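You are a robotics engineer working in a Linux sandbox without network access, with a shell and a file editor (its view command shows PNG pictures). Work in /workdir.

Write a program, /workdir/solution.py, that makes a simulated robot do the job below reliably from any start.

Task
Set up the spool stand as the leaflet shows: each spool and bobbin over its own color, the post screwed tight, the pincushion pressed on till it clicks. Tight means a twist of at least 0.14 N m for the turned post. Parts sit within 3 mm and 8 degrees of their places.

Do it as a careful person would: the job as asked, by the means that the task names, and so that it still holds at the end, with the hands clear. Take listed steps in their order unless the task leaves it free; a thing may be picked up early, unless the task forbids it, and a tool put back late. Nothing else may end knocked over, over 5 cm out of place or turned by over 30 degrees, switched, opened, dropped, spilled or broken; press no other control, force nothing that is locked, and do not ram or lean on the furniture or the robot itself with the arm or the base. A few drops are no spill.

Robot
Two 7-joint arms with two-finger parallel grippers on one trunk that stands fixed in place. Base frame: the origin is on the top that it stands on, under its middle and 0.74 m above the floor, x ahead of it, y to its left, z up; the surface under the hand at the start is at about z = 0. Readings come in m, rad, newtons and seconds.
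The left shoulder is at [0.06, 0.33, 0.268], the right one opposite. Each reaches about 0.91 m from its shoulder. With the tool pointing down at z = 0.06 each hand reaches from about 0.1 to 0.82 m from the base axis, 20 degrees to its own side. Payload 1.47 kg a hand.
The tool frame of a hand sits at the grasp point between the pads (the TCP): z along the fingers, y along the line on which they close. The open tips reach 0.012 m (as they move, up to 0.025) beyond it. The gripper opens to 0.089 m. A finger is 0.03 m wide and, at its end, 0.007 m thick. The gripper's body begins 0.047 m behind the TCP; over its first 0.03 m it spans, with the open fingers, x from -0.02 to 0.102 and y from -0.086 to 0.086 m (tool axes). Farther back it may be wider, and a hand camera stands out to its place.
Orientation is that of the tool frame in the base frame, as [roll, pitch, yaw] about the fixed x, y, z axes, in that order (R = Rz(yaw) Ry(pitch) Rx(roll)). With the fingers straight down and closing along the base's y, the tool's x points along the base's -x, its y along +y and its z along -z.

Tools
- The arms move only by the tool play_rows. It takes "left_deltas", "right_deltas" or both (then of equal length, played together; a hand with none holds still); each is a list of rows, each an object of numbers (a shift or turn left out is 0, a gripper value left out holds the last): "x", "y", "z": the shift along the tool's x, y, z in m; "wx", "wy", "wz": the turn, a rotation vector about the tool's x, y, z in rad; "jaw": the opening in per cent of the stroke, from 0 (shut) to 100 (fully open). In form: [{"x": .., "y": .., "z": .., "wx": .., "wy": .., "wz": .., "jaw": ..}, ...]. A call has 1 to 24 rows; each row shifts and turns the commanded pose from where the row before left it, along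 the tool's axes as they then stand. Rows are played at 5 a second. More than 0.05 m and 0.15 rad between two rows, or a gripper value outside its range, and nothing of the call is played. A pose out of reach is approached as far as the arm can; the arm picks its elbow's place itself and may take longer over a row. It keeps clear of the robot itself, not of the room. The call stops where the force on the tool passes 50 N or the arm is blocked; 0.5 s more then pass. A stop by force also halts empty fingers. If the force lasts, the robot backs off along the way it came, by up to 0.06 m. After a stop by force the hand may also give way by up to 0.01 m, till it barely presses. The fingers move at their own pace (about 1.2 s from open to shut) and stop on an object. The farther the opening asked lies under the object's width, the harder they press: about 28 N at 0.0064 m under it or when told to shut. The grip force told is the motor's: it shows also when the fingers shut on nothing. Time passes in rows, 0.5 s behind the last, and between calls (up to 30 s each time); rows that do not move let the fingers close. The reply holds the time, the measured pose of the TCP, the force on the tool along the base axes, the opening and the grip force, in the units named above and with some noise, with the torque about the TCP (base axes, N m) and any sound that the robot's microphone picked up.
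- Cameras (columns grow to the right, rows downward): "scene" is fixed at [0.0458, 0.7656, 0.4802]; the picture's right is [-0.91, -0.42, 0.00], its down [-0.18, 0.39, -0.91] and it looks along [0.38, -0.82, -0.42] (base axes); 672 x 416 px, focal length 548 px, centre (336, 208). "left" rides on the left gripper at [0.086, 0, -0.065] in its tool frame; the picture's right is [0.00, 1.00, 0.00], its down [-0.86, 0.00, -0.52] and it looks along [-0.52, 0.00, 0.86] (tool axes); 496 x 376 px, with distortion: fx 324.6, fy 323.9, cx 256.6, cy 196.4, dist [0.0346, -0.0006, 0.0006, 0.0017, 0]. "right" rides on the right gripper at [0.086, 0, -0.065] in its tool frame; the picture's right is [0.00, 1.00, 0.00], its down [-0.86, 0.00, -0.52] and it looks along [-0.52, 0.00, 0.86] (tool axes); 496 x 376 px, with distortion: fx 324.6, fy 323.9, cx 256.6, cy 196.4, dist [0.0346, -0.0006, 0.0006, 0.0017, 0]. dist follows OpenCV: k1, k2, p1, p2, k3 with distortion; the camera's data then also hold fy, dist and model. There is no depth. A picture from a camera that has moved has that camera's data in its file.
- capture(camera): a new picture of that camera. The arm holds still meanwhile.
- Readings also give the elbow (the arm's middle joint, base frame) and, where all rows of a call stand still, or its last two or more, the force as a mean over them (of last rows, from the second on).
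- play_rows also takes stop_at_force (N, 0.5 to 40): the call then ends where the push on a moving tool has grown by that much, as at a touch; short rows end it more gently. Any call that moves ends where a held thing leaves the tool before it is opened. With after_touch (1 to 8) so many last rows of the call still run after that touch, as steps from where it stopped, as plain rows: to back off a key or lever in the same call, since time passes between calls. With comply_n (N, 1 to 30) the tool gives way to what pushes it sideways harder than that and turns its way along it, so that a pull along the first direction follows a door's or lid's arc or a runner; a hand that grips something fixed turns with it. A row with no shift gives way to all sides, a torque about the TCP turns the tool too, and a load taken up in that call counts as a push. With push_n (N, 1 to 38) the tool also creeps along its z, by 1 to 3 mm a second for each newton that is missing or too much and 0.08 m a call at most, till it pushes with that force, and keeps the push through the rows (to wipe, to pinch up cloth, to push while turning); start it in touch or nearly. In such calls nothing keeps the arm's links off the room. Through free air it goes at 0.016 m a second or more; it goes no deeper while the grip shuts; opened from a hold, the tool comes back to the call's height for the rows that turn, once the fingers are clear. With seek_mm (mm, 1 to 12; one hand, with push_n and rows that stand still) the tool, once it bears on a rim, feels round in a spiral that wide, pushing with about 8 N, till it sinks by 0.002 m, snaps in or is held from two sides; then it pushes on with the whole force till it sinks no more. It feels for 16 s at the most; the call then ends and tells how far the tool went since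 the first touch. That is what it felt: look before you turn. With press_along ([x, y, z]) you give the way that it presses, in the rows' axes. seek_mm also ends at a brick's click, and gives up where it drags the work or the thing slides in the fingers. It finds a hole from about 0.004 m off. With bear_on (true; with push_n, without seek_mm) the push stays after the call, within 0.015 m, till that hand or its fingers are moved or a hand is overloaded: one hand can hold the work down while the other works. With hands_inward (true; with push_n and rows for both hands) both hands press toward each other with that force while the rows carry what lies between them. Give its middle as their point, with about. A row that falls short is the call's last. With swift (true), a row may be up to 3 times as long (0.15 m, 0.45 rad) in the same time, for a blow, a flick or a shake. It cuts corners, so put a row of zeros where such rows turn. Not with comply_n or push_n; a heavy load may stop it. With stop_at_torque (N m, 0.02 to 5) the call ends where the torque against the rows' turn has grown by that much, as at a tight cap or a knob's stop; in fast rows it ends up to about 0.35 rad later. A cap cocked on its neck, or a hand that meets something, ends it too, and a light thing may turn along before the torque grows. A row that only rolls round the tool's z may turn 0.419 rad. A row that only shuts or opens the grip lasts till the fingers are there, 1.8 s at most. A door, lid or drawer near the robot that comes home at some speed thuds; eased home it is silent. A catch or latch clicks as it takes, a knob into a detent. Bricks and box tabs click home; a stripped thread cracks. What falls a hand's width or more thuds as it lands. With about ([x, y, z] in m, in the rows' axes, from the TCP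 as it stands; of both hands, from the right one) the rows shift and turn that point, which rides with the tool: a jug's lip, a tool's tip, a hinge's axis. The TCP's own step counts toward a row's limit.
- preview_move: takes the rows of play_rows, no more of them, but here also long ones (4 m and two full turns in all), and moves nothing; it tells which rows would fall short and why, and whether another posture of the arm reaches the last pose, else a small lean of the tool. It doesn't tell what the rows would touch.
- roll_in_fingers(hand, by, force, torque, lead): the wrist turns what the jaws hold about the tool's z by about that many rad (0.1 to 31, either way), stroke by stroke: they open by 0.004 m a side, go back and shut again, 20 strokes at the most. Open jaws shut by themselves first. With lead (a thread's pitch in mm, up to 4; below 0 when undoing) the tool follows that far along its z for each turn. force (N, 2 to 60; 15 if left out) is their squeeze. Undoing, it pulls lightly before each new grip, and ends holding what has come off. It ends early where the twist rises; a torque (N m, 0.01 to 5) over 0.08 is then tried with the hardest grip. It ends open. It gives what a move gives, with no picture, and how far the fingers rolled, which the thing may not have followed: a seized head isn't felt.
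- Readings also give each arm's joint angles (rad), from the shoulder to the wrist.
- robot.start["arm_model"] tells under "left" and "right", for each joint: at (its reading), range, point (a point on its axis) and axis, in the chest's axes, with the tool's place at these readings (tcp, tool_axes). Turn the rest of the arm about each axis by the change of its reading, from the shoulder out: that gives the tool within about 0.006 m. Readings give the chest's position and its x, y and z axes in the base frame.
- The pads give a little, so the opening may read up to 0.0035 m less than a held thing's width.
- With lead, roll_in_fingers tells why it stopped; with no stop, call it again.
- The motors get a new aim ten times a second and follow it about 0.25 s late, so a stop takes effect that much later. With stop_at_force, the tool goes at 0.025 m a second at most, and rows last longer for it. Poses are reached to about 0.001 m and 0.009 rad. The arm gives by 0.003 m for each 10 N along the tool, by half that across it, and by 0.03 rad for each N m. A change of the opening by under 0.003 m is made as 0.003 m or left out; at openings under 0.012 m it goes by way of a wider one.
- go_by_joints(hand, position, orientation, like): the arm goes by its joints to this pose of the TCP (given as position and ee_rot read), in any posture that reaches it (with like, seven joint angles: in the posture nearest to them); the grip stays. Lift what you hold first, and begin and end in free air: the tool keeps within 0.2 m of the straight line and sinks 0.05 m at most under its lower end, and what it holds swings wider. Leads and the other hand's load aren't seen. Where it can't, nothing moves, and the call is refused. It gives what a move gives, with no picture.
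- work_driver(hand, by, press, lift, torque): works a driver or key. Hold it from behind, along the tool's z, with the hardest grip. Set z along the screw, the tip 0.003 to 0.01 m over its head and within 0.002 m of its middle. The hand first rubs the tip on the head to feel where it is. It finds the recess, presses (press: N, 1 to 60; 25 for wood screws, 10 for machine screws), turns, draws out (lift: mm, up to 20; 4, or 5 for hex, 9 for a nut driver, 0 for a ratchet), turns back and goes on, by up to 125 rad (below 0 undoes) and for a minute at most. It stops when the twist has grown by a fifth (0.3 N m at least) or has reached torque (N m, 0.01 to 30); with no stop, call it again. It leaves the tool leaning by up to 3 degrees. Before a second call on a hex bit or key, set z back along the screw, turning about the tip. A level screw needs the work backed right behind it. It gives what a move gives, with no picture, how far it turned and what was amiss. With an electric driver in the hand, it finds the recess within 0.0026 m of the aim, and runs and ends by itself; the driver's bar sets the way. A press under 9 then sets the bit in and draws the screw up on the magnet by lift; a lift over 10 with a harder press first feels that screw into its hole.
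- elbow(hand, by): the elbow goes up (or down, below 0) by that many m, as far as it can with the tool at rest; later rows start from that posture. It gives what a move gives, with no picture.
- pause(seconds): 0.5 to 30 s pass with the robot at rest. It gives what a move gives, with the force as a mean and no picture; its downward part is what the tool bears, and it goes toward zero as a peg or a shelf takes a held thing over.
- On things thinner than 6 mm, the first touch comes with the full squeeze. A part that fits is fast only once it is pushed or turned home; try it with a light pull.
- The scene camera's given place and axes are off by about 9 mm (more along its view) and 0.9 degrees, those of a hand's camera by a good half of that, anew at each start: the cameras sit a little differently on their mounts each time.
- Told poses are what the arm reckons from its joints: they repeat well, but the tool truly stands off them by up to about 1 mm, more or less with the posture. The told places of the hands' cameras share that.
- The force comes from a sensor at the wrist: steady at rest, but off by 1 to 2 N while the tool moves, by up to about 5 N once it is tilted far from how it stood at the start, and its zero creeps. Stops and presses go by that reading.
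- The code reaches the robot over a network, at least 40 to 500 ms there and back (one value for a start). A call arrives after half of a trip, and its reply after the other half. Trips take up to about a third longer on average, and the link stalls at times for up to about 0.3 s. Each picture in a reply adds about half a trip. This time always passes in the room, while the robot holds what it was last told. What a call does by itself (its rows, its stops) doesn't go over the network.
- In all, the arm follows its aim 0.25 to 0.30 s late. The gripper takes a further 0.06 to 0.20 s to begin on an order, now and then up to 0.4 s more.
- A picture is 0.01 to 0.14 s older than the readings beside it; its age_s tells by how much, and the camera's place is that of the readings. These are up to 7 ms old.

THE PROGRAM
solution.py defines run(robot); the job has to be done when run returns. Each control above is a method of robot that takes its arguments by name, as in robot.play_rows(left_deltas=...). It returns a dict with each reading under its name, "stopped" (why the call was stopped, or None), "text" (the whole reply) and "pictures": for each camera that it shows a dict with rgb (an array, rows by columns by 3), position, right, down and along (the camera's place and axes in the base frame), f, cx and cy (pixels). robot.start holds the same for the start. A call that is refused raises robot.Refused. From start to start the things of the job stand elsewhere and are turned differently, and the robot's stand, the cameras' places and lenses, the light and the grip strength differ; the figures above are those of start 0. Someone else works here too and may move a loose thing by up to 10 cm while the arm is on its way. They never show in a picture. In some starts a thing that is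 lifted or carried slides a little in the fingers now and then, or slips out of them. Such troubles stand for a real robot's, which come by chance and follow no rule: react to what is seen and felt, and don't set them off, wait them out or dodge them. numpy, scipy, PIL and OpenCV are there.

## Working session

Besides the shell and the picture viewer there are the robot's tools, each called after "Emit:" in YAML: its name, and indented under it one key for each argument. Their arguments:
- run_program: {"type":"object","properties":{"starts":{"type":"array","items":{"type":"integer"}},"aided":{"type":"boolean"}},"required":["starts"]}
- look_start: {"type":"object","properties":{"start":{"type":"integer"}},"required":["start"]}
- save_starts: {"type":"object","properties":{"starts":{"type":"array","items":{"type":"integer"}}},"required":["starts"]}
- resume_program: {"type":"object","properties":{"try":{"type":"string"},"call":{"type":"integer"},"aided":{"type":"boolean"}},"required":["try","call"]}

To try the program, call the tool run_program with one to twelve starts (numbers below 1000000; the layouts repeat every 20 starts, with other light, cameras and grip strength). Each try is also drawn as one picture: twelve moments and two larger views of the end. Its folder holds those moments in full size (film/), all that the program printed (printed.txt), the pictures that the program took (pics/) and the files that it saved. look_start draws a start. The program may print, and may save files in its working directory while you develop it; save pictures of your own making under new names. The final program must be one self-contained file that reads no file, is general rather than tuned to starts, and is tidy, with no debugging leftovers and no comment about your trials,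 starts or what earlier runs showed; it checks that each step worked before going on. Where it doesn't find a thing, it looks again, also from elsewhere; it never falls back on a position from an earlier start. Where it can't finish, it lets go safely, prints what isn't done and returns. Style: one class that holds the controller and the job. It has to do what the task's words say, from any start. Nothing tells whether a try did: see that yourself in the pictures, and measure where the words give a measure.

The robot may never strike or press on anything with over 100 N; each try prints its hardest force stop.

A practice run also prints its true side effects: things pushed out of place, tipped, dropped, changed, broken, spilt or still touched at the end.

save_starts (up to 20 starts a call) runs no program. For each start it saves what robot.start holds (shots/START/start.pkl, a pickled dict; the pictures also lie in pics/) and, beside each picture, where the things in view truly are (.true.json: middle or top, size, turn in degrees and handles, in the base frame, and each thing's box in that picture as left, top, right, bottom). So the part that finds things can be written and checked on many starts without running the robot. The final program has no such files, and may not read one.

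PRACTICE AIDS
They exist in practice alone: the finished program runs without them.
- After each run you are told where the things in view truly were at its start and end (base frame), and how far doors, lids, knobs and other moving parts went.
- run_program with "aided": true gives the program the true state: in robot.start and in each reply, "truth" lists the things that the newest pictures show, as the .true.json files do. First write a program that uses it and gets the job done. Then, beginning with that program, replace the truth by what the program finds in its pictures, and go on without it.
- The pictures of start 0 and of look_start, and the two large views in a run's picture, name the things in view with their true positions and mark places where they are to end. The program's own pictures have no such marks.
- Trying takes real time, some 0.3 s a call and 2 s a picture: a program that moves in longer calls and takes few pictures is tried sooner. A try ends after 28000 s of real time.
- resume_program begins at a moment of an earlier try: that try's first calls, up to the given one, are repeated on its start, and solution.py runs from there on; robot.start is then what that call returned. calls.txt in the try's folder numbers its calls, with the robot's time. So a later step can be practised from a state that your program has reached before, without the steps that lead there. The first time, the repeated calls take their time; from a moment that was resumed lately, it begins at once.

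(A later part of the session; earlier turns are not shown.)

```bash
cd /workdir && cat dev/sum.py; python dev/sum.py 'runs/014*' | cut -c1-250
```

```text
import sys,glob,re
import numpy as np
for r in sorted(glob.glob(sys.argv[1])):
    L=open(r+'/log.txt').read().split('\n'); print(r); plan=''; held=''; base=''
    for i,l in enumerate(L):
        m=re.search(r'(left|right) cost (.*)',l)
        if m: plan=m.group(1)[0]+' '+re.sub(r'\s+',' ',re.sub(r'\] \[[^\]]*\]',']',m.group(2)))
        if 'held [' in l and 'fit_held' in L[i-1]:
            held=re.sub(r'\s+',' ',re.search(r'held (\[[^\]]*\])',l).group(1)+' m'+re.search(r'merit ([-\d.]+)',L[i-1]).group(1)+' '+(l[l.index('ERR'):l.rindex('(')] if 'ERR' in l else ''))
        m=re.search(r'> thread_on \w+ (.*)',l)
        if m:
            j=i+1; s=''
            while L[j].startswith('   #') or L[j].startswith('    #'):
                s+='S' if 'seek' in L[j] else 'P' if 'push_n' in L[j] else 'x' if 'stopped' in L[j] else '.'; j+=1
            print('  ',m.group(1).ljust(13),s.ljust(9),plan.ljust(72),held)
        if '> set_down' in l: print('  ',l.split(None,3)[3].ljust(13),'down'.ljust(9),plan)
        if '!!' in l: print('  ',l.strip())
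runs/014_start100
   post          down      r 2.7+0.4 lean 26->68 open 39 hold [28.6 0. 7.2] drop 0 rest [ 368. -168. 57.5] 0
   post          xx        r 0.0+0.1 lean 0-> 0 open 39 hold [ 0. 0. 47.3] drop 0 seat              [-0.4 0.3 46.2] m0.60 
   red spool     .xxx      l 1.5+0.4 lean 60->30 open 43 hold [-3. 0. 21.7] drop 0 seat             [-3.9 0.2 20.7] m0.36 
   yellow spool  .xx       l 0.1+0.2 lean 8-> 8 open 43 hold [-0. 0. 21.7] drop 0 seat              [-1.2 0.5 22.4] m0.51 
   blue spool    .xx       r 1.9+0.3 lean 60->30 open 43 hold [-3. 0. 21.7] drop 0 seat             [-3.1 0.2 20.7] m0.47 
   red bobbin    xx        l 1.7+0.4 lean 35-> 0 open 33 hold [-12. 0. 20.5] drop 0 seat            [-12.8 0.5 20.4] m0.39 
   yellow bobbin xx        r 1.4+0.4 lean 0-> 0 open 33 hold [-0. 0. 22.] drop 0 seat               [-0.1 0.1 19.9] m0.72 
   blue bobbin   x         r 2.4+0.7 lean 11->45 open 33 hold [-12. 0. 22.] drop 0 seat             [-9.2 -0. 20.4] m0.75 
   pincushion    xx        r 0.1+0.1 lean 0-> 0 open 64 hold [ 0. 0. 14.9] drop 0 seat              [-0.3 0.2 15.5] m0.53 
runs/014_start101
   post          down      r 2.8+0.1 lean 61->30 open 39 hold [-20.1 0. -9.3] drop 0 rest [ 344. -252. 57.5] 0
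   post          xx        r 0.1+0.1 lean 0-> 0 open 39 hold [ 0. 0. 47.3] drop 0 seat              [ 0.2 0.3 46.7] m0.61 
   red spool     .xx       r 2.1+0.5 lean 37->52 open 43 hold [-3. 0. 23.2] drop 0 seat             [-2.4 0.1 21.8] m0.48 
   yellow spool  .xx       l 0.1+0.2 lean 7-> 8 open 43 hold [-0. 0. 21.7] drop 0 seat              [-1.3 0.4 22.3] m0.44 
   blue spool    xxxxx     l 0.1+0.2 lean 8-> 8 open 43 hold [-0. 0. 21.7] drop 0 seat              [-0.9 0.5 22.3] m0.50 
   red bobbin    xxx       l 2.2+0.4 lean 8-> 8 open 33 hold [ 9. 0. 23.5] drop 0 seat              [ 8.1 0.7 24.8] m0.78 
   yellow bobbin xx        l 1.8+0.5 lean 0-> 0 open 33 hold [-0. 0. 23.5] drop 0 seat              [ 0.1 0.3 23.1] m0.49 
   blue bobbin   down      l 1.2+0.1 lean 45-> 7 open 33 hold [-9. 0. 20.5] drop 0 rest [356. 240. 10.9] 38
   blue bobbin   xxx       l 1.3+0.4 lean 0-> 0 open 33 hold [ 3. 0. 22.] drop 0 seat               [ 3. 0.4 22.3] m0.56 
   pincushion    xxP.      l 0.9+0.1 lean 0-> 0 open 64 hold [ 0. 0. 14.9] drop 0 seat              [ 0. 0.6 13.2] m0.55 
runs/014_start102
   post          down      r 2.9+0.1 lean 61->38 open 39 hold [-23.9 0. -5.3] drop 0 rest [ 356. -372. 49.5] 0
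   post          xx        r 0.1+0.1 lean 0-> 0 open 39 hold [ 0. 0. 47.3] drop 0 seat              [ 0.3 -0.3 45.3] m0.63 
   red spool     xxx       l 0.1+0.2 lean 8-> 8 open 43 hold [-0. 0. 21.7] drop 0 seat              [ 1. -0.5 22.4] m0.50 
   yellow spool  xxP.S     l 1.7+0.4 lean 60->30 open 43 hold [-3. 0. 21.7] drop 0 seat             [-2.3 -0.1 21.9] m0.39 
   !! mount RuntimeError('it has slipped out of the fingers')
   blue spool    .xxxx     l 0.1+0.3 lean 8-> 8 open 43 hold [-0. 0. 21.7] drop 0 seat              [-1.6 -0.5 22.6] m0.46 
   !! mount RuntimeError('it has slipped out of the fingers')
   red bobbin    down      l 1.0+0.2 lean 45-> 7 open 33 hold [ 9. 0. 20.5] drop 0 rest [320. 180. 18.9] 38
   red bobbin    xxx       l 1.5+0.6 lean 0-> 0 open 33 hold [-0. 0. 22.] drop 0 seat               [-0.4 -0.4 20.2] m0.56 
   yellow bobbin xx        r 1.5+0.4 lean 7-> 8 open 33 hold [ 3. 0. 22.] drop 0 seat               [ 1.7 -0.3 22.7] m0.67 
   !! mount RuntimeError('it has slid too far in the fingers')
   blue bobbin   down      l 1.7+0.5 lean 26-> 0 open 33 hold [12. 0. 20.5] drop 0 seat
   blue bobbin   xxP.xx    l 1.4+0.5 lean 0-> 0 open 33 hold [-0. 0. 22.] drop 0 seat               [ 0. -0.4 19.8] m0.73 
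   pincushion    xxP.      r 0.1+0.1 lean 0-> 0 open 64 hold [ 0. 0. 14.9] drop 0 seat              [-0.2 -0.3 13. ] m0.52 
runs/014_start103
   post          down      r 4.9+0.1 lean 62->30 open 39 hold [-23.1 0. -4.8] drop 0 rest [ 368. -156. 49.5] 0
   post          xx        r 0.0+0.1 lean 0-> 0 open 39 hold [ 0. 0. 47.3] drop 0 seat              [-0.3 -0.5 48.3] m0.50 
   red spool     xxxx      l 0.1+0.2 lean 8-> 8 open 43 hold [-0. 0. 21.7] drop 0 seat              [-1.1 -0.1 23.9] m0.44 
   yellow spool  x.x       l 0.1+0.2 lean 7-> 8 open 43 hold [-0. 0. 21.7] drop 0 seat              [-1.4 0.1 26. ] m0.38 
   blue spool    .xxx      l 0.1+0.2 lean 7-> 8 open 43 hold [-0. 0. 21.7] drop 0 seat              [ 0.7 0. 25.4] m0.44 
   !! mount RuntimeError('it has slipped out of the fingers')
   red bobbin    xxx       l 1.6+0.6 lean 0-> 0 open 33 hold [-0. 0. 22.] drop 0 seat               [-0.3 0.2 21. ] m0.58 
   yellow bobbin xxP.      l 2.2+0.5 lean 16->45 open 33 hold [12. 0. 22.] drop 0 seat              [10.9 0. 21.9] m0.73 
   blue bobbin   xx        l 1.4+0.5 lean 0-> 0 open 33 hold [-0. 0. 22.] drop 0 seat               [-0.3 0. 23.3] m0.61 
   pincushion    xx        r 0.1+0.1 lean 0-> 0 open 64 hold [ 0. 0. 14.9] drop 0 seat              [-0.2 -0.3 15.5] m0.53 
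runs/014_start104
   post          down      r 4.4+0.4 lean 18->75 open 39 hold [24.1 0. 13. ] drop 0 rest [ 344. -204. 57.5] 0
   post          xx        r 0.1+0.1 lean 0-> 0 open 39 hold [ 0. 0. 47.3] drop 0 seat              [-0.3 0.3 45.3] m0.62 
   red spool     .xx       l 0.1+0.2 lean 7-> 8 open 43 hold [-0. 0. 21.7] drop 0 seat              [ 2.1 -0.6 22.2] m0.52 
   yellow spool  .xxx      l 0.1+0.2 lean 8-> 8 open 43 hold [-0. 0. 21.7] drop 0 seat              [-1.4 -0.7 22.2] m0.50 
   blue spool    xxP..xx   l 1.7+0.6 lean 60->30 open 43 hold [-3. 0. 23.2] drop 0 seat             [-3. -0.7 22.9] m0.48 
   !! grip RuntimeError("the fingers didn't shut on it")
   red bobbin    xx        l 1.6+0.4 lean 0-> 0 open 33 hold [-0. 0. 22.] drop 0 seat               [-0.3 -0.5 19.7] m0.57 
   yellow bobbin xx        l 1.5+0.4 lean 0-> 0 open 33 hold [-0. 0. 22.] drop 0 seat               [-0.1 -0.6 19.8] m0.61 
   blue bobbin   xxP.xx    l 1.5+0.4 lean 0-> 0 open 33 hold [-0. 0. 22.] drop 0 seat               [ 0.2 -0.5 21.2] m0.62 
   pincushion    down      r 1.5+0.2 lean 53->32 open 64 hold [-1.2 0. 9.8] drop 0 rest [ 368. -336. 26.2] 95
   pincushion    down      r 1.2+0.0 lean 47->30 open 64 hold [ 3. 0. 17.1] drop 0 rest [ 368. -312. 24.] 0
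   pincushion    xxx       r 0.1+0.1 lean 0-> 0 open 64 hold [ 0. 0. 14.9] drop 0 seat              [-0.5 0.3 13.8] m0.56 
runs/014_start105
   post          down      r 3.7+0.4 lean 22->68 open 39 hold [28.6 0. 8.7] drop 0 rest [ 356. -348. 49.5] 0
   post          xxP.      r 0.1+0.1 lean 0-> 0 open 39 hold [ 0. 0. 47.3] drop 0 seat              [-0.1 0.7 46.4] m0.56 
   red spool     xxP..xx   r 1.8+0.2 lean 60->30 open 43 hold [-3. 0. 23.2] drop 0 seat             [-2.4 0.5 23.6] m0.47 
   yellow spool  xxP.S.xx  r 2.2+1.0 lean 23->68 open 43 hold [-0. 0. 20.2] drop 0 seat             [-0.1 0.7 19.8] m0.51 
   blue spool    xxxxx     l 0.1+0.2 lean 8-> 8 open 43 hold [-0. 0. 21.7] drop 0 seat              [-1.2 0.5 22.3] m0.48 
   red bobbin    xxxxx     l 2.0+0.4 lean 15->15 open 33 hold [12. 0. 22.] drop 0 seat              [12. 0.6 21.1] m0.76 
   yellow bobbin xxx       l 1.9+0.6 lean 8-> 8 open 33 hold [12. 0. 22.] drop 0 seat               [10.6 0.4 23. ] m0.68 
   blue bobbin   xxxx      l 1.3+0.5 lean 0-> 0 open 33 hold [-0. 0. 22.] drop 0 seat               [-0.1 0.4 20.9] m0.59 
   pincushion    down      r 1.5+0.4 lean 60->25 open 64 hold [ 2.2 0. 10.4] drop 0 rest [ 344. -420. 26.2] 95
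   pincushion    down      r 1.2+0.1 lean 47->30 open 64 hold [ 3. 0. 17.1] drop 0 rest [ 356. -408. 24.] 0
   pincushion    xxP.S     r 0.1+0.2 lean 0-> 0 open 64 hold [ 0. 0. 14.9] drop 0 seat              [-0.4 0.3 16.1] m0.45 
runs/014_start106
   post          down      r 4.7+0.1 lean 61->30 open 39 hold [-20.1 0. -7.8] drop 0 rest [ 356. -372. 49.5] 0
   post          xx        r 0.1+0.1 lean 0-> 0 open 39 hold [ 0. 0. 47.3] drop 0 seat              [-0. -0.1 46.3] m0.56 
   red spool     xxxxx     l 0.1+0.2 lean 8-> 8 open 43 hold [-0. 0. 21.7] drop 0 seat              [-1.3 0.5 21.8] m0.46 
   yellow spool  .xx       l 0.1+0.2 lean 7-> 8 open 43 hold [-0. 0. 21.7] drop 0 seat              [ 0.9 0.4 23.2] m0.41 
   blue spool    xxx       l 0.1+0.2 lean 7-> 8 open 43 hold [-0. 0. 21.7] drop 0 seat              [-0.9 0. 22.8] m0.32 
   red bobbin    .         l 1.4+1.1 lean 44->15 open 33 hold [12. 0. 20.5] drop 3 seat             [12.2 -0.1 20.8] m0.37 
   yellow bobbin xx        l 1.8+0.4 lean 34-> 0 open 33 hold [12. 0. 20.5] drop 0 seat             [11. 0.6 20. ] m0.50 
   blue bobbin   down      l 1.1+0.1 lean 15->37 open 33 hold [ 3. 0. 22.] drop 0 rest [356. 120. 18.9] 38
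   blue bobbin   xx        l 1.4+0.4 lean 0-> 0 open 33 hold [-0. 0. 22.] drop 0 seat               [-0.4 0.3 21.4] m0.29 
   pincushion    xxP.S     r 0.1+0.1 lean 0-> 0 open 64 hold [ 0. 0. 14.9] drop 0 seat              [ 0.2 0.1 13.5] m0.47 
runs/014_start107
   post          down      r 2.8+0.4 lean 31->68 open 39 hold [28.6 0. 7.2] drop 0 rest [ 356. -264. 49.5] 0
   post          xxP.      r 0.1+0.1 lean 0-> 0 open 39 hold [ 0. 0. 47.3] drop 0 seat              [-0.4 -0.4 47.9] m0.49 
   red spool     .xxx      l 0.1+0.2 lean 7-> 8 open 43 hold [-0. 0. 21.7] drop 0 seat              [-1.1 -0. 23.1] m0.43 
   yellow spool  .xx       l 0.1+0.3 lean 0-> 0 open 43 hold [-0. 0. 21.7] drop 0 seat              [-0.6 -0.3 21.2] m0.42 
   blue spool    .xx       r 2.0+0.7 lean 45->45 open 43 hold [-0. 0. 21.7] drop 0 seat             [ 0.6 -0.3 21. ] m0.54 
   red bobbin    xx        r 1.5+0.4 lean 0-> 0 open 33 hold [-0. 0. 22.] drop 0 seat               [-0.3 -0.3 21.3] m0.67 
   yellow bobbin xx        r 1.3+0.5 lean 8-> 8 open 33 hold [-6. 0. 22.] drop 0 seat               [-5.3 -0.4 24.4] m0.68 
   blue bobbin   xxx       l 2.9+0.5 lean 27-> 8 open 33 hold [ 6. 0. 23.5] drop 0 seat             [ 5.5 -0.3 23.9] m0.48 
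   pincushion    xxP.      r 0.1+0.1 lean 0-> 0 open 64 hold [ 0. 0. 14.9] drop 0 seat              [-0.1 -0. 15.4] m0.45 
runs/014_start108
   post          down      r 0.2+0.3 lean 6-> 8 open 39 hold [-34. 0. 24.8] drop 0 rest [ 428. -420. 13.] 90
   post          down      r 2.8+0.1 lean 53->38 open 39 hold [-23.9 0. -5.3] drop 0 rest [ 428. -420. 49.5] 0
   !! set_down RuntimeError('it has slipped out of the fingers')
   post          down      r 1.6+0.1 lean 31->30 open 35 hold [-6.1 0. 23.8] drop 0 rest [ 428. -420. 13.] 90
   post          down      r 2.8+0.4 lean 53->38 open 39 hold [-23.9 0. -5.3] drop 0 rest [ 428. -420. 49.5] 0
   post          xx        r 0.1+0.1 lean 0-> 0 open 39 hold [ 0. 0. 47.3] drop 0 seat              [ 0.2 0.3 45.3] m0.59 
   red spool     .xxx      l 0.1+0.2 lean 7-> 8 open 43 hold [-0. 0. 21.7] drop 0 seat              [ 1.2 -0.2 22.3] m0.41 
   yellow spool  .xxx      l 0.1+0.2 lean 7-> 8 open 43 hold [-0. 0. 21.7] drop 0 seat              [-1.1 -0.3 22.4] m0.38 
   blue spool    .xx       l 0.1+0.3 lean 8-> 8 open 43 hold [-0. 0. 21.7] drop 0 seat              [-1.1 -0.3 21.2] m0.42 
   red bobbin    xx        r 1.5+0.5 lean 0-> 0 open 33 hold [-0. 0. 22.] drop 0 seat               [-0.1 0.2 20. ] m0.73 
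   yellow bobbin down      l 1.0+0.1 lean 45-> 7 open 33 hold [-9. 0. 20.5] drop 0 rest [236. 84. 18.9] 38
   yellow bobbin xx        l 1.4+0.5 lean 0-> 0 open 33 hold [-0. 0. 22.] drop 0 seat               [ 0.3 -0.2 20.3] m0.54 
   blue bobbin   down      l 1.0+0.1 lean 45-> 7 open 33 hold [-9. 0. 20.5] drop 0 rest [224. 48. 18.9] 38
   blue bobbin   xx        l 1.5+0.5 lean 0-> 0 open 33 hold [-0. 0. 22.] drop 0 seat               [ 0.2 -0.1 19.4] m0.68 
   pincushion    down      r 2.3+0.4 lean 28->52 open 64 hold [-1.8 0. 17.1] drop 0 rest [260. 48. 32.] 0
   pincushion    xxx       l 0.1+0.1 lean 0-> 0 open 64 hold [ 0. 0. 14.9] drop 0 seat              [ 0.1 -0.1 12.6] m0.54 
runs/014_start109
   post          down      r 2.8+0.1 lean 53->38 open 39 hold [-23.9 0. -5.3] drop 0 rest [ 344. -420. 49.5] 0
   post          xx        r 0.1+0.1 lean 0-> 0 open 39 hold [ 0. 0. 47.3] drop 0 seat              [-0.2 -0.2 44.9] m0.62 
   red spool     .xxx      l 0.1+0.2 lean 8-> 8 open 43 hold [-0. 0. 21.7] drop 0 seat              [-1.1 -0.3 21.9] m0.47 
   !! grip RuntimeError("it isn't seen where it was")
   yellow spool  .xx       l 0.1+0.3 lean 7-> 8 open 43 hold [-0. 0. 21.7] drop 0 seat              [-1.4 -0.5 22.4] m0.34 
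   blue spool    xxxx      l 0.1+0.2 lean 8-> 8 open 43 hold [-0. 0. 21.7] drop 0 seat              [-1.3 -0.5 22.2] m0.47 
   red bobbin    down      l 1.2+0.1 lean 15->37 open 33 hold [ 3. 0. 22.] drop 0 rest [320. 36. 18.9] 38
   red bobbin    xx        l 1.4+0.5 lean 0-> 0 open 33 hold [-0. 0. 22.] drop 0 seat               [-0.3 -0.4 20.1] m0.63 
   yellow bobbin xx        l 1.2+0.4 lean 0-> 0 open 33 hold [-0. 0. 22.] drop 0 seat               [ 0.2 -0.4 19.9] m0.51 
   blue bobbin   xx        l 1.4+0.5 lean 0-> 0 open 33 hold [-0. 0. 22.] drop 0 seat               [-0.2 -0.5 19.6] m0.60 
   pincushion    down      r 0.5+0.0 lean 22->23 open 64 hold [ 2.3 0. 17.5] drop 0 rest [ 332. -252. 32.] 0
   pincushion    xx        r 0.1+0.2 lean 0-> 0 open 64 hold [ 0. 0. 14.9] drop 0 seat              [-0.1 0. 12.2] m0.63 
runs/014_start110
   post          down      r 2.7+0.4 lean 23->68 open 39 hold [28.6 0. 7.2] drop 0 rest [ 332. -192. 57.5] 0
   post          xx        r 0.1+0.1 lean 0-> 0 open 39 hold [ 0. 0. 47.3] drop 0 seat              [ 0.1 0.8 45.5] m0.58 
   red spool     .xxx      l 0.2+0.2 lean 15->15 open 43 hold [-0. 0. 21.7] drop 0 seat             [-0.4 -0.4 19.9] m0.46 
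   yellow spool  xxP.xx    l 0.1+0.2 lean 8-> 8 open 43 hold [-0. 0. 21.7] drop 0 seat              [-1.2 -0.1 20.6] m0.43 
   blue spool    xxxx      l 0.1+0.3 lean 7-> 8 open 43 hold [-0. 0. 21.7] drop 0 seat              [-1.5 -0.1 20.7] m0.50 
   red bobbin    xx        l 2.0+0.6 lean 16->45 open 33 hold [12. 0. 22.] drop 0 seat              [11.5 0. 19.8] m0.33 
   yellow bobbin down      l 1.2+0.1 lean 45-> 7 open 33 hold [-9. 0. 20.5] drop 0 rest [320. 180. 18.9] 38
   yellow bobbin xx        l 1.9+0.4 lean 0-> 0 open 33 hold [-0. 0. 23.5] drop 0 seat              [-0.3 -0.2 19.8] m0.70 
   blue bobbin   xxP.S.    l 2.9+1.0 lean 8->30 open 33 hold [ 6. 0. 23.5] drop 3 seat              [ 6. -0. 24.7] m0.55 
   pincushion    down      r 4.0+0.6 lean 29->75 open 64 hold [-5.8 0. 16.5] drop 0 rest [ 344. -228. 32.] 0
   pincushion    xx        r 0.1+0.1 lean 0-> 0 open 64 hold [ 0. 0. 14.9] drop 0 seat              [-0.5 0.5 12.6] m0.55 
runs/014_start111
   post          down      r 3.5+0.4 lean 41->52 open 33 hold [27.2 0. 1. ] drop 0 rest [ 380. -420. 49.5] 0
   post          xxP.      r 0.1+0.1 lean 0-> 0 open 39 hold [ 0. 0. 47.3] drop 0 seat              [ 0.3 -0.5 45.1] m0.51 
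   red spool     xxP.S.    l 0.1+0.3 lean 7-> 8 open 43 hold [-0. 0. 21.7] drop 0 seat              [-0.7 -0.4 22.9] m0.44 
   yellow spool  xxP.S.    l 0.1+0.3 lean 7-> 8 open 43 hold [-0. 0. 21.7] drop 0 seat              [-0.7 -0.7 22.2] m0.46 
   blue spool    x.xx      r 0.5+1.6 lean 23->23 open 43 hold [-0. 0. 21.7] drop 0 seat             [-1.6 -0.4 21.3] m0.43 
   red bobbin    xxx       l 1.3+0.5 lean 0-> 0 open 33 hold [-0. 0. 22.] drop 0 seat               [-0.2 -0.8 20. ] m0.47 
   yellow bobbin xxP.xx    l 1.4+0.4 lean 0-> 0 open 33 hold [-0. 0. 22.] drop 0 seat               [-0.7 -0.8 20.3] m0.63 
   blue bobbin   down      r 1.1+0.1 lean 45-> 7 open 33 hold [-9. 0. 20.5] drop 0 rest [260. -24. 18.9] 38
   blue bobbin   xxP.S     l 2.1+0.5 lean 15->15 open 33 hold [12. 0. 22.] drop 0 seat              [12.3 -0.8 21.5] m0.72 
   pincushion    down      r 0.3+0.1 lean 15->15 open 64 hold [ 1.6 0. 17.7] drop 0 rest [ 320. -372. 32.] 0
   pincushion    xxP.S     r 0.2+0.2 lean 0-> 0 open 64 hold [ 0. 0. 14.9] drop 0 seat              [ 0.6 -0.4 14.7] m0.43 
```

View /workdir/runs/014_start103/film.png

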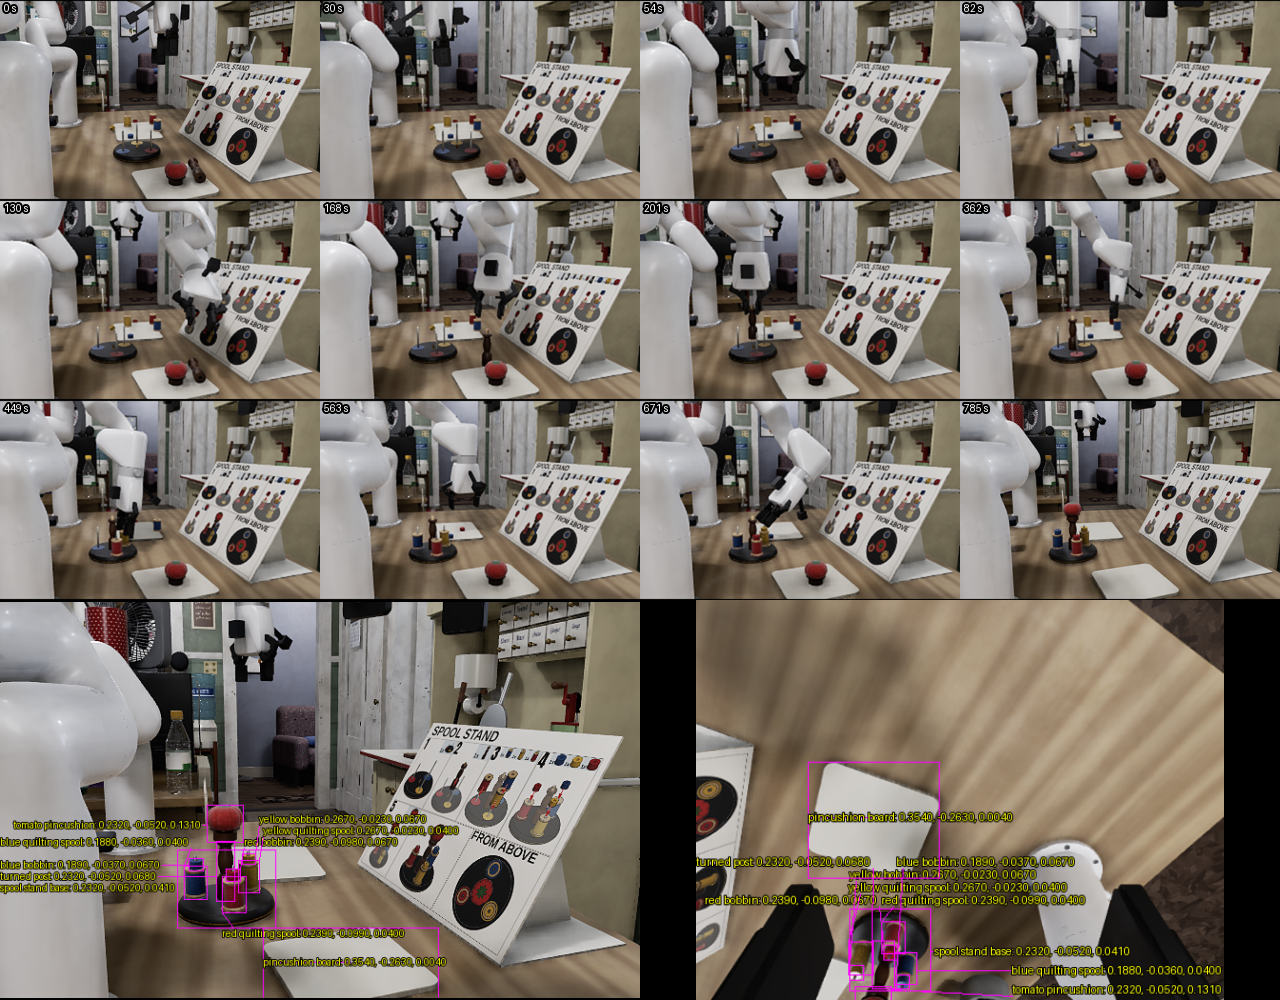

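```bash
cd /workdir && for r in runs/014_*; do echo "$r twist $(grep -A40 '> holds_twist' $r/log.txt | grep 'pause torque' | sed 's/.*torque//' | python3 -c "
import sys,re
v=[[float(x) for x in re.findall(r'-?\d+\.?\d*(?:e-?\d+)?',l)] for l in sys.stdin]
k=2 if max(abs(a[2]-v[0][2]) for a in v)>max(abs(a[5]-v[0][5]) for a in v) else 5
print([round(a[k]-v[0][k],2) for a in v])") | $(grep -h 'heard' $r/log.txt | sed "s/.*#\([0-9]*\) .*heard\(.*\)/\1\2/" | cut -c1-50 | tr '\n' ' ')"; done; grep -h "stopped" runs/014_*/log.txt | grep -v "stop_at_force\|roll" | cut -c1-250
```

```text
runs/014_start100 twist [0.0, 0.3] | 277: snap']  
runs/014_start101 twist [0.0, 0.24] | 307: snap']  
runs/014_start102 twist [0.0, 0.23] | 167: thud'] POSTURE OFF 371: snap']  
runs/014_start103 twist [0.0, 0.19] | 190: thud'] POSTURE OFF 289: snap']  
runs/014_start104 twist [0.0, 0.19] | 349: snap']  
runs/014_start105 twist [0.0, 0.2] | 357: snap']  
runs/014_start106 twist [0.0, 0.26] | 330: snap']  
runs/014_start107 twist [0.0, 0.24] | 288: snap']  
runs/014_start108 twist [0.0, 0.2] | 426: snap']  
runs/014_start109 twist [0.0, 0.19] | 335: snap']  
runs/014_start110 twist [0.0, 0.2] | 340: snap']  
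runs/014_start111 twist [0.0, 0.24] | 347: snap']  
   #147 t464 play l 3 {'push_n': 5, 'press_along': [0.5, 0.0, 0.87], 'seek_mm': 4} p[ 304.9 -129.4   55.4] w29.3 F[-0.2  0.7  0. ] q[ 1.12  0.77  0.07  1.43 -0.24  1.44 -0.3 ] stopped in row 3 (left hand): it sank and bears again, or is held from two
  #167 t507 go_b l   p[381.6  14.6 162.8] w0.0 F[-3.5 -3.7  0.2] q[0.66 0.09 0.11 2.1  0.02 1.06 0.25] stopped (left hand): the held thing left the tool; the commanded pose is now the measured one ['heard: thud'] POSTURE OFF
  #212 t617 play l 2  p[319.2 278.3  99.6] w0.0 F[-0.2 -0.1 -0.5] q[-0.13 -0.33 -0.13  2.84  0.72  0.97  0.74] stopped in row 1 (left hand): the held thing left the tool; the commanded pose is now the measured one  
  #190 t553 go_b l   p[345.  113.4 151.5] w0.0 F[ 0.  -2.8 -2.2] q[0.33 0.04 0.16 2.22 0.26 1.3  0.43] stopped (left hand): the held thing left the tool; the commanded pose is now the measured one ['heard: thud'] POSTURE OFF
   #356 t890 play r 3 {'push_n': 5, 'press_along': [-0.0, -0.0, 1.0], 'seek_mm': 4} p[ 223.8 -117.7  147. ] w51.3 F[-0.7 -0.5  0.9] q[ 0.85 -0.62  0.07  2.83  0.04  0.94  0.1 ] stopped in row 3 (right hand): it sank and bears again, or is held from t
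 #163 t466 play l 4  p[355.4  77.2 116.8] w0.0 F[ 0.   0.2 -0.2] q[ 0.65 -0.01  0.06  2.37 -0.    0.91 -0.  ] stopped in row 4 (left hand): the held thing left the tool; the commanded pose is now the measured one  
   #315 t781 play r 3 {'push_n': 5, 'press_along': [-0.01, -0.0, 1.0], 'seek_mm': 4} p[330.  -64.4 145.2] w51.2 F[0.1 0.  0.8] q[ 0.76 -0.18  0.02  2.49  0.01  0.84 -0.02] stopped in row 3 (right hand): it sank and bears again, or is held from two si
  #76 t187 play r 8  p[ 414.4 -407.5  175.6] w0.0 F[ 0.1 -0.3  0.4] q[-0.49  0.41  0.08  1.78  0.28  1.83 -2.82] stopped in row 5 (right hand): the held thing left the tool; the commanded pose is now the measured one  
   #295 t751 play l 3 {'push_n': 5, 'press_along': [0.26, 0.0, 0.97], 'seek_mm': 4} p[ 196.1 -175.3   91. ] w20.4 F[0.6 1.2 1. ] q[1.11 0.41 0.11 1.92 0.26 0.91 1.04] stopped in row 3 (left hand): it sank and bears again, or is held from two sides; t
   #346 t843 play r 3 {'push_n': 5, 'press_along': [0.0, 0.0, 1.0], 'seek_mm': 4} p[ 246.3 -165.8  145.6] w51.2 F[-0.3  0.3  1. ] q[ 0.71 -0.73  0.02  2.9   0.01  0.96 -0.08] stopped in row 3 (right hand): it sank and bears again, or is held from two
```

```bash
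cd /workdir && grep -B22 -A22 "didn't shut" runs/014_start104/log.txt | grep -v "fit_base\|check_base" | cut -c1-200; grep -B14 -A3 "slid too far" runs/014_start102/log.txt | cut -c1-200
```

```text
  #181 t506 go_b l   p[396.5 168.  111.4] w88.4 F[-0.1  0.9  0.1] q[ 0.58 -0.08 -0.13  2.48 -0.02  0.82 -0.05]   
  #182 capture left
  #183 t509 go_b l   p[390.7 195.2 111.8] w88.4 F[-0.1  0.6 -0.2] q[ 0.42 -0.18 -0.07  2.6   0.1   0.73  1.33]   
  #184 capture left
   base True [354.   -0.1   0.7] 118.08 None
  measure_part [380.4 178.2  12.7] [0. 0. 1.] merit 0.91 share 0.63 seen [1. 1.] matched [0.92 0.86]
  red bobbin at [380.4 178.2  12.7] tilt 0 az 26
 > plan red bobbin
  left cost 1.7+0.4 lean  0-> 0 open 33 hold [-0.  0. 22.] [ 0.  0. -1.] drop 0 seat
 > grip left red bobbin
  #185 t516 play l 1  p[390.9 195.2 111.8] w32.9 F[ 0.   0.6 -0.3] q[ 0.42 -0.18 -0.07  2.6   0.1   0.74  1.33]   
  #186 t519 go_b l   p[380.6 178.5  99.6] w32.9 F[-0.2  0.7  0.5] q[ 0.46 -0.16 -0.02  2.63 -0.    0.67 -0.68]   
  #187 capture left
  fit_outline [380.4 178.3  12.8] [ 0.03 -0.01  1.  ] merit 0.97 share 0.75 seen [1. 1. 1.] matched [0.92 0.84 0.87]
  #188 t521 play l 1  p[380.1 178.   90.1] w32.9 F[0. 1. 0.] q[ 0.46 -0.14 -0.02  2.64  0.    0.64 -0.67]   
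  #189 t526 play l 24 {'stop_at_force': 4.0} p[380.6 178.2  42.1] w32.9 F[-0.5  0.5  0.3] q[ 0.46  0.01 -0.01  2.67  0.    0.46 -0.68]   
  #190 t528 play l 4 {'stop_at_force': 4.0} p[380.7 178.   33.8] w32.9 F[-0.3  0.7  0.3] q[ 0.46  0.04 -0.01  2.67  0.01  0.43 -0.68]   
  #191 t530 play l 1  p[380.5 178.1  33.6] w0.0 F[0.1 0.6 0.5] q[ 0.45  0.04 -0.01  2.67  0.01  0.43 -0.69]   
  #192 t531 play l 1  p[380.5 178.1  33.6] w32.9 F[0.4 0.6 0.4] q[ 0.45  0.04 -0.01  2.67  0.01  0.43 -0.69]   
  !! grip RuntimeError("the fingers didn't shut on it")
 > recover
 > measure red bobbin
  #193 t533 play l 4  p[380.9 178.  114. ] w32.9 F[-0.1  0.4  0.2] q[ 0.45 -0.2  -0.01  2.62  0.    0.72 -0.68]   
  #194 t535 play l 1  p[380.3 178.2 113.8] w88.8 F[0.  0.8 0.2] q[ 0.45 -0.2  -0.01  2.62  0.    0.72 -0.68]   
  #195 t537 go_b l   p[397.  167.5 111. ] w88.8 F[-0.2  0.8  0.3] q[ 0.4  -0.08  0.05  2.48 -0.01  0.81 -0.06]   
  #196 capture left
  #197 t540 go_b l   p[390.9 195.1 110.8] w88.8 F[0.  0.4 0.4] q[ 0.35 -0.18  0.01  2.6   0.11  0.73  1.32]   
  #198 capture left
   base True [354.   -0.1   0.9] 117.92 None
  measure_part [394.8 184.4  11.8] [ 0.65 -0.64 -0.42] merit -0.19 share -1.00 seen [1. 1.] matched [0.06 0.  ]
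  > search red bobbin
   search_part [307.  166.7  12.8] [ 0. -0.  1.] merit 0.99 share 0.86 seen [1. 1.] matched [0.91 0.94]
   red bobbin at [307.  166.7  12.8] tilt 0 az -3
  red bobbin at [307.  166.7  12.8] tilt 0 az -3
 > measure red bobbin
  #199 t544 go_b l   p[324.1 175.6 110.8] w88.8 F[0.  0.6 0.4] q[ 0.46 -0.34  0.03  2.74  0.11  0.78  0.94]   
  #200 capture left
  #201 t547 go_b l   p[315.8 149.1 110.4] w88.8 F[0.1 0.7 0.2] q[ 0.63 -0.29  0.    2.69 -0.04  0.8  -0.38]   
  #202 capture left
  held [12.8 -0.  21.7] [ 0.  0. -1.] blue bobbin at [272.9  43.1   9.9] tilt 28 az 87
 #307 t844 play l 4  p[272.4  42.6  99.8] w19.9 F[-0.2  0.  -0.5] q[ 0.86 -0.27  0.03  2.83  1.02  0.39  1.46]   
 > mount left blue bobbin
  #308 t846 play l 2  p[272.5  42.3 125.1] w19.9 F[ 0.   0.1 -0.3] q[ 0.8  -0.37  0.06  2.83  0.88  0.46  1.6 ]   
  #309 t850 go_b l   p[376.7 -62.6 177.9] w19.9 F[ 0.1  0.1 -0.5] q[ 0.78  0.16  0.12  1.99 -0.02  0.99 -1.45]   
  #310 t852 play l 3  p[376.6 -62.6 127.6] w19.9 F[-0.3  0.4 -0.3] q[ 0.78  0.24  0.12  2.05 -0.04  0.85 -1.44]   
  > check_hold left
   #311 capture left
   fit_held [ 9.5 -0.1 25.3] [-0.91 -0.   -0.41] merit 0.54 share 0.98 seen [0.73] matched [0.85]
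   held [ 9.5 -0.1 25.3] [-0.912 -0.    -0.409] blue bobbin at [370.  -69.4 102.3] tilt 66 az 45
  > check_base
   fit_base [322.7 -76.9  -0. ] seen 0.38 matched 0.98
   fit_base [322.7 -76.9  -0. ] seen 0.39 matched 0.98
   base True [322.7 -76.9  -0. ] 126.58 None
  !! mount RuntimeError('it has slid too far in the fingers')
 > recover
  #312 t854 play l 2  p[376.6 -62.9 157.3] w19.9 F[ 0.   0.4 -0.6] q[ 0.77  0.19  0.13  2.02 -0.03  0.93 -1.44]   
  > set_down left blue bobbin
```

```bash
cd /workdir && ls runs/014_start100/film | head -20; python - <<'EOF'
import cv2,glob,numpy as np
ims=[]
for r in sorted(glob.glob('runs/014_*')):
    im=cv2.imread(r+'/film.png')[600:1000,0:640]; cv2.putText(im,r[-3:],(5,25),0,0.9,(0,255,0),2); ims.append(im)
cv2.imwrite('v/a.png',np.vstack([np.hstack(ims[i:i+3]) for i in range(0,12,3)]))
EOF
```

```text
00_0s.png
01_30s.png
02_52s.png
03_98s.png
04_123s.png
05_159s.png
06_242s.png
07_329s.png
08_389s.png
09_494s.png
10_580s.png
11_704s.png
```

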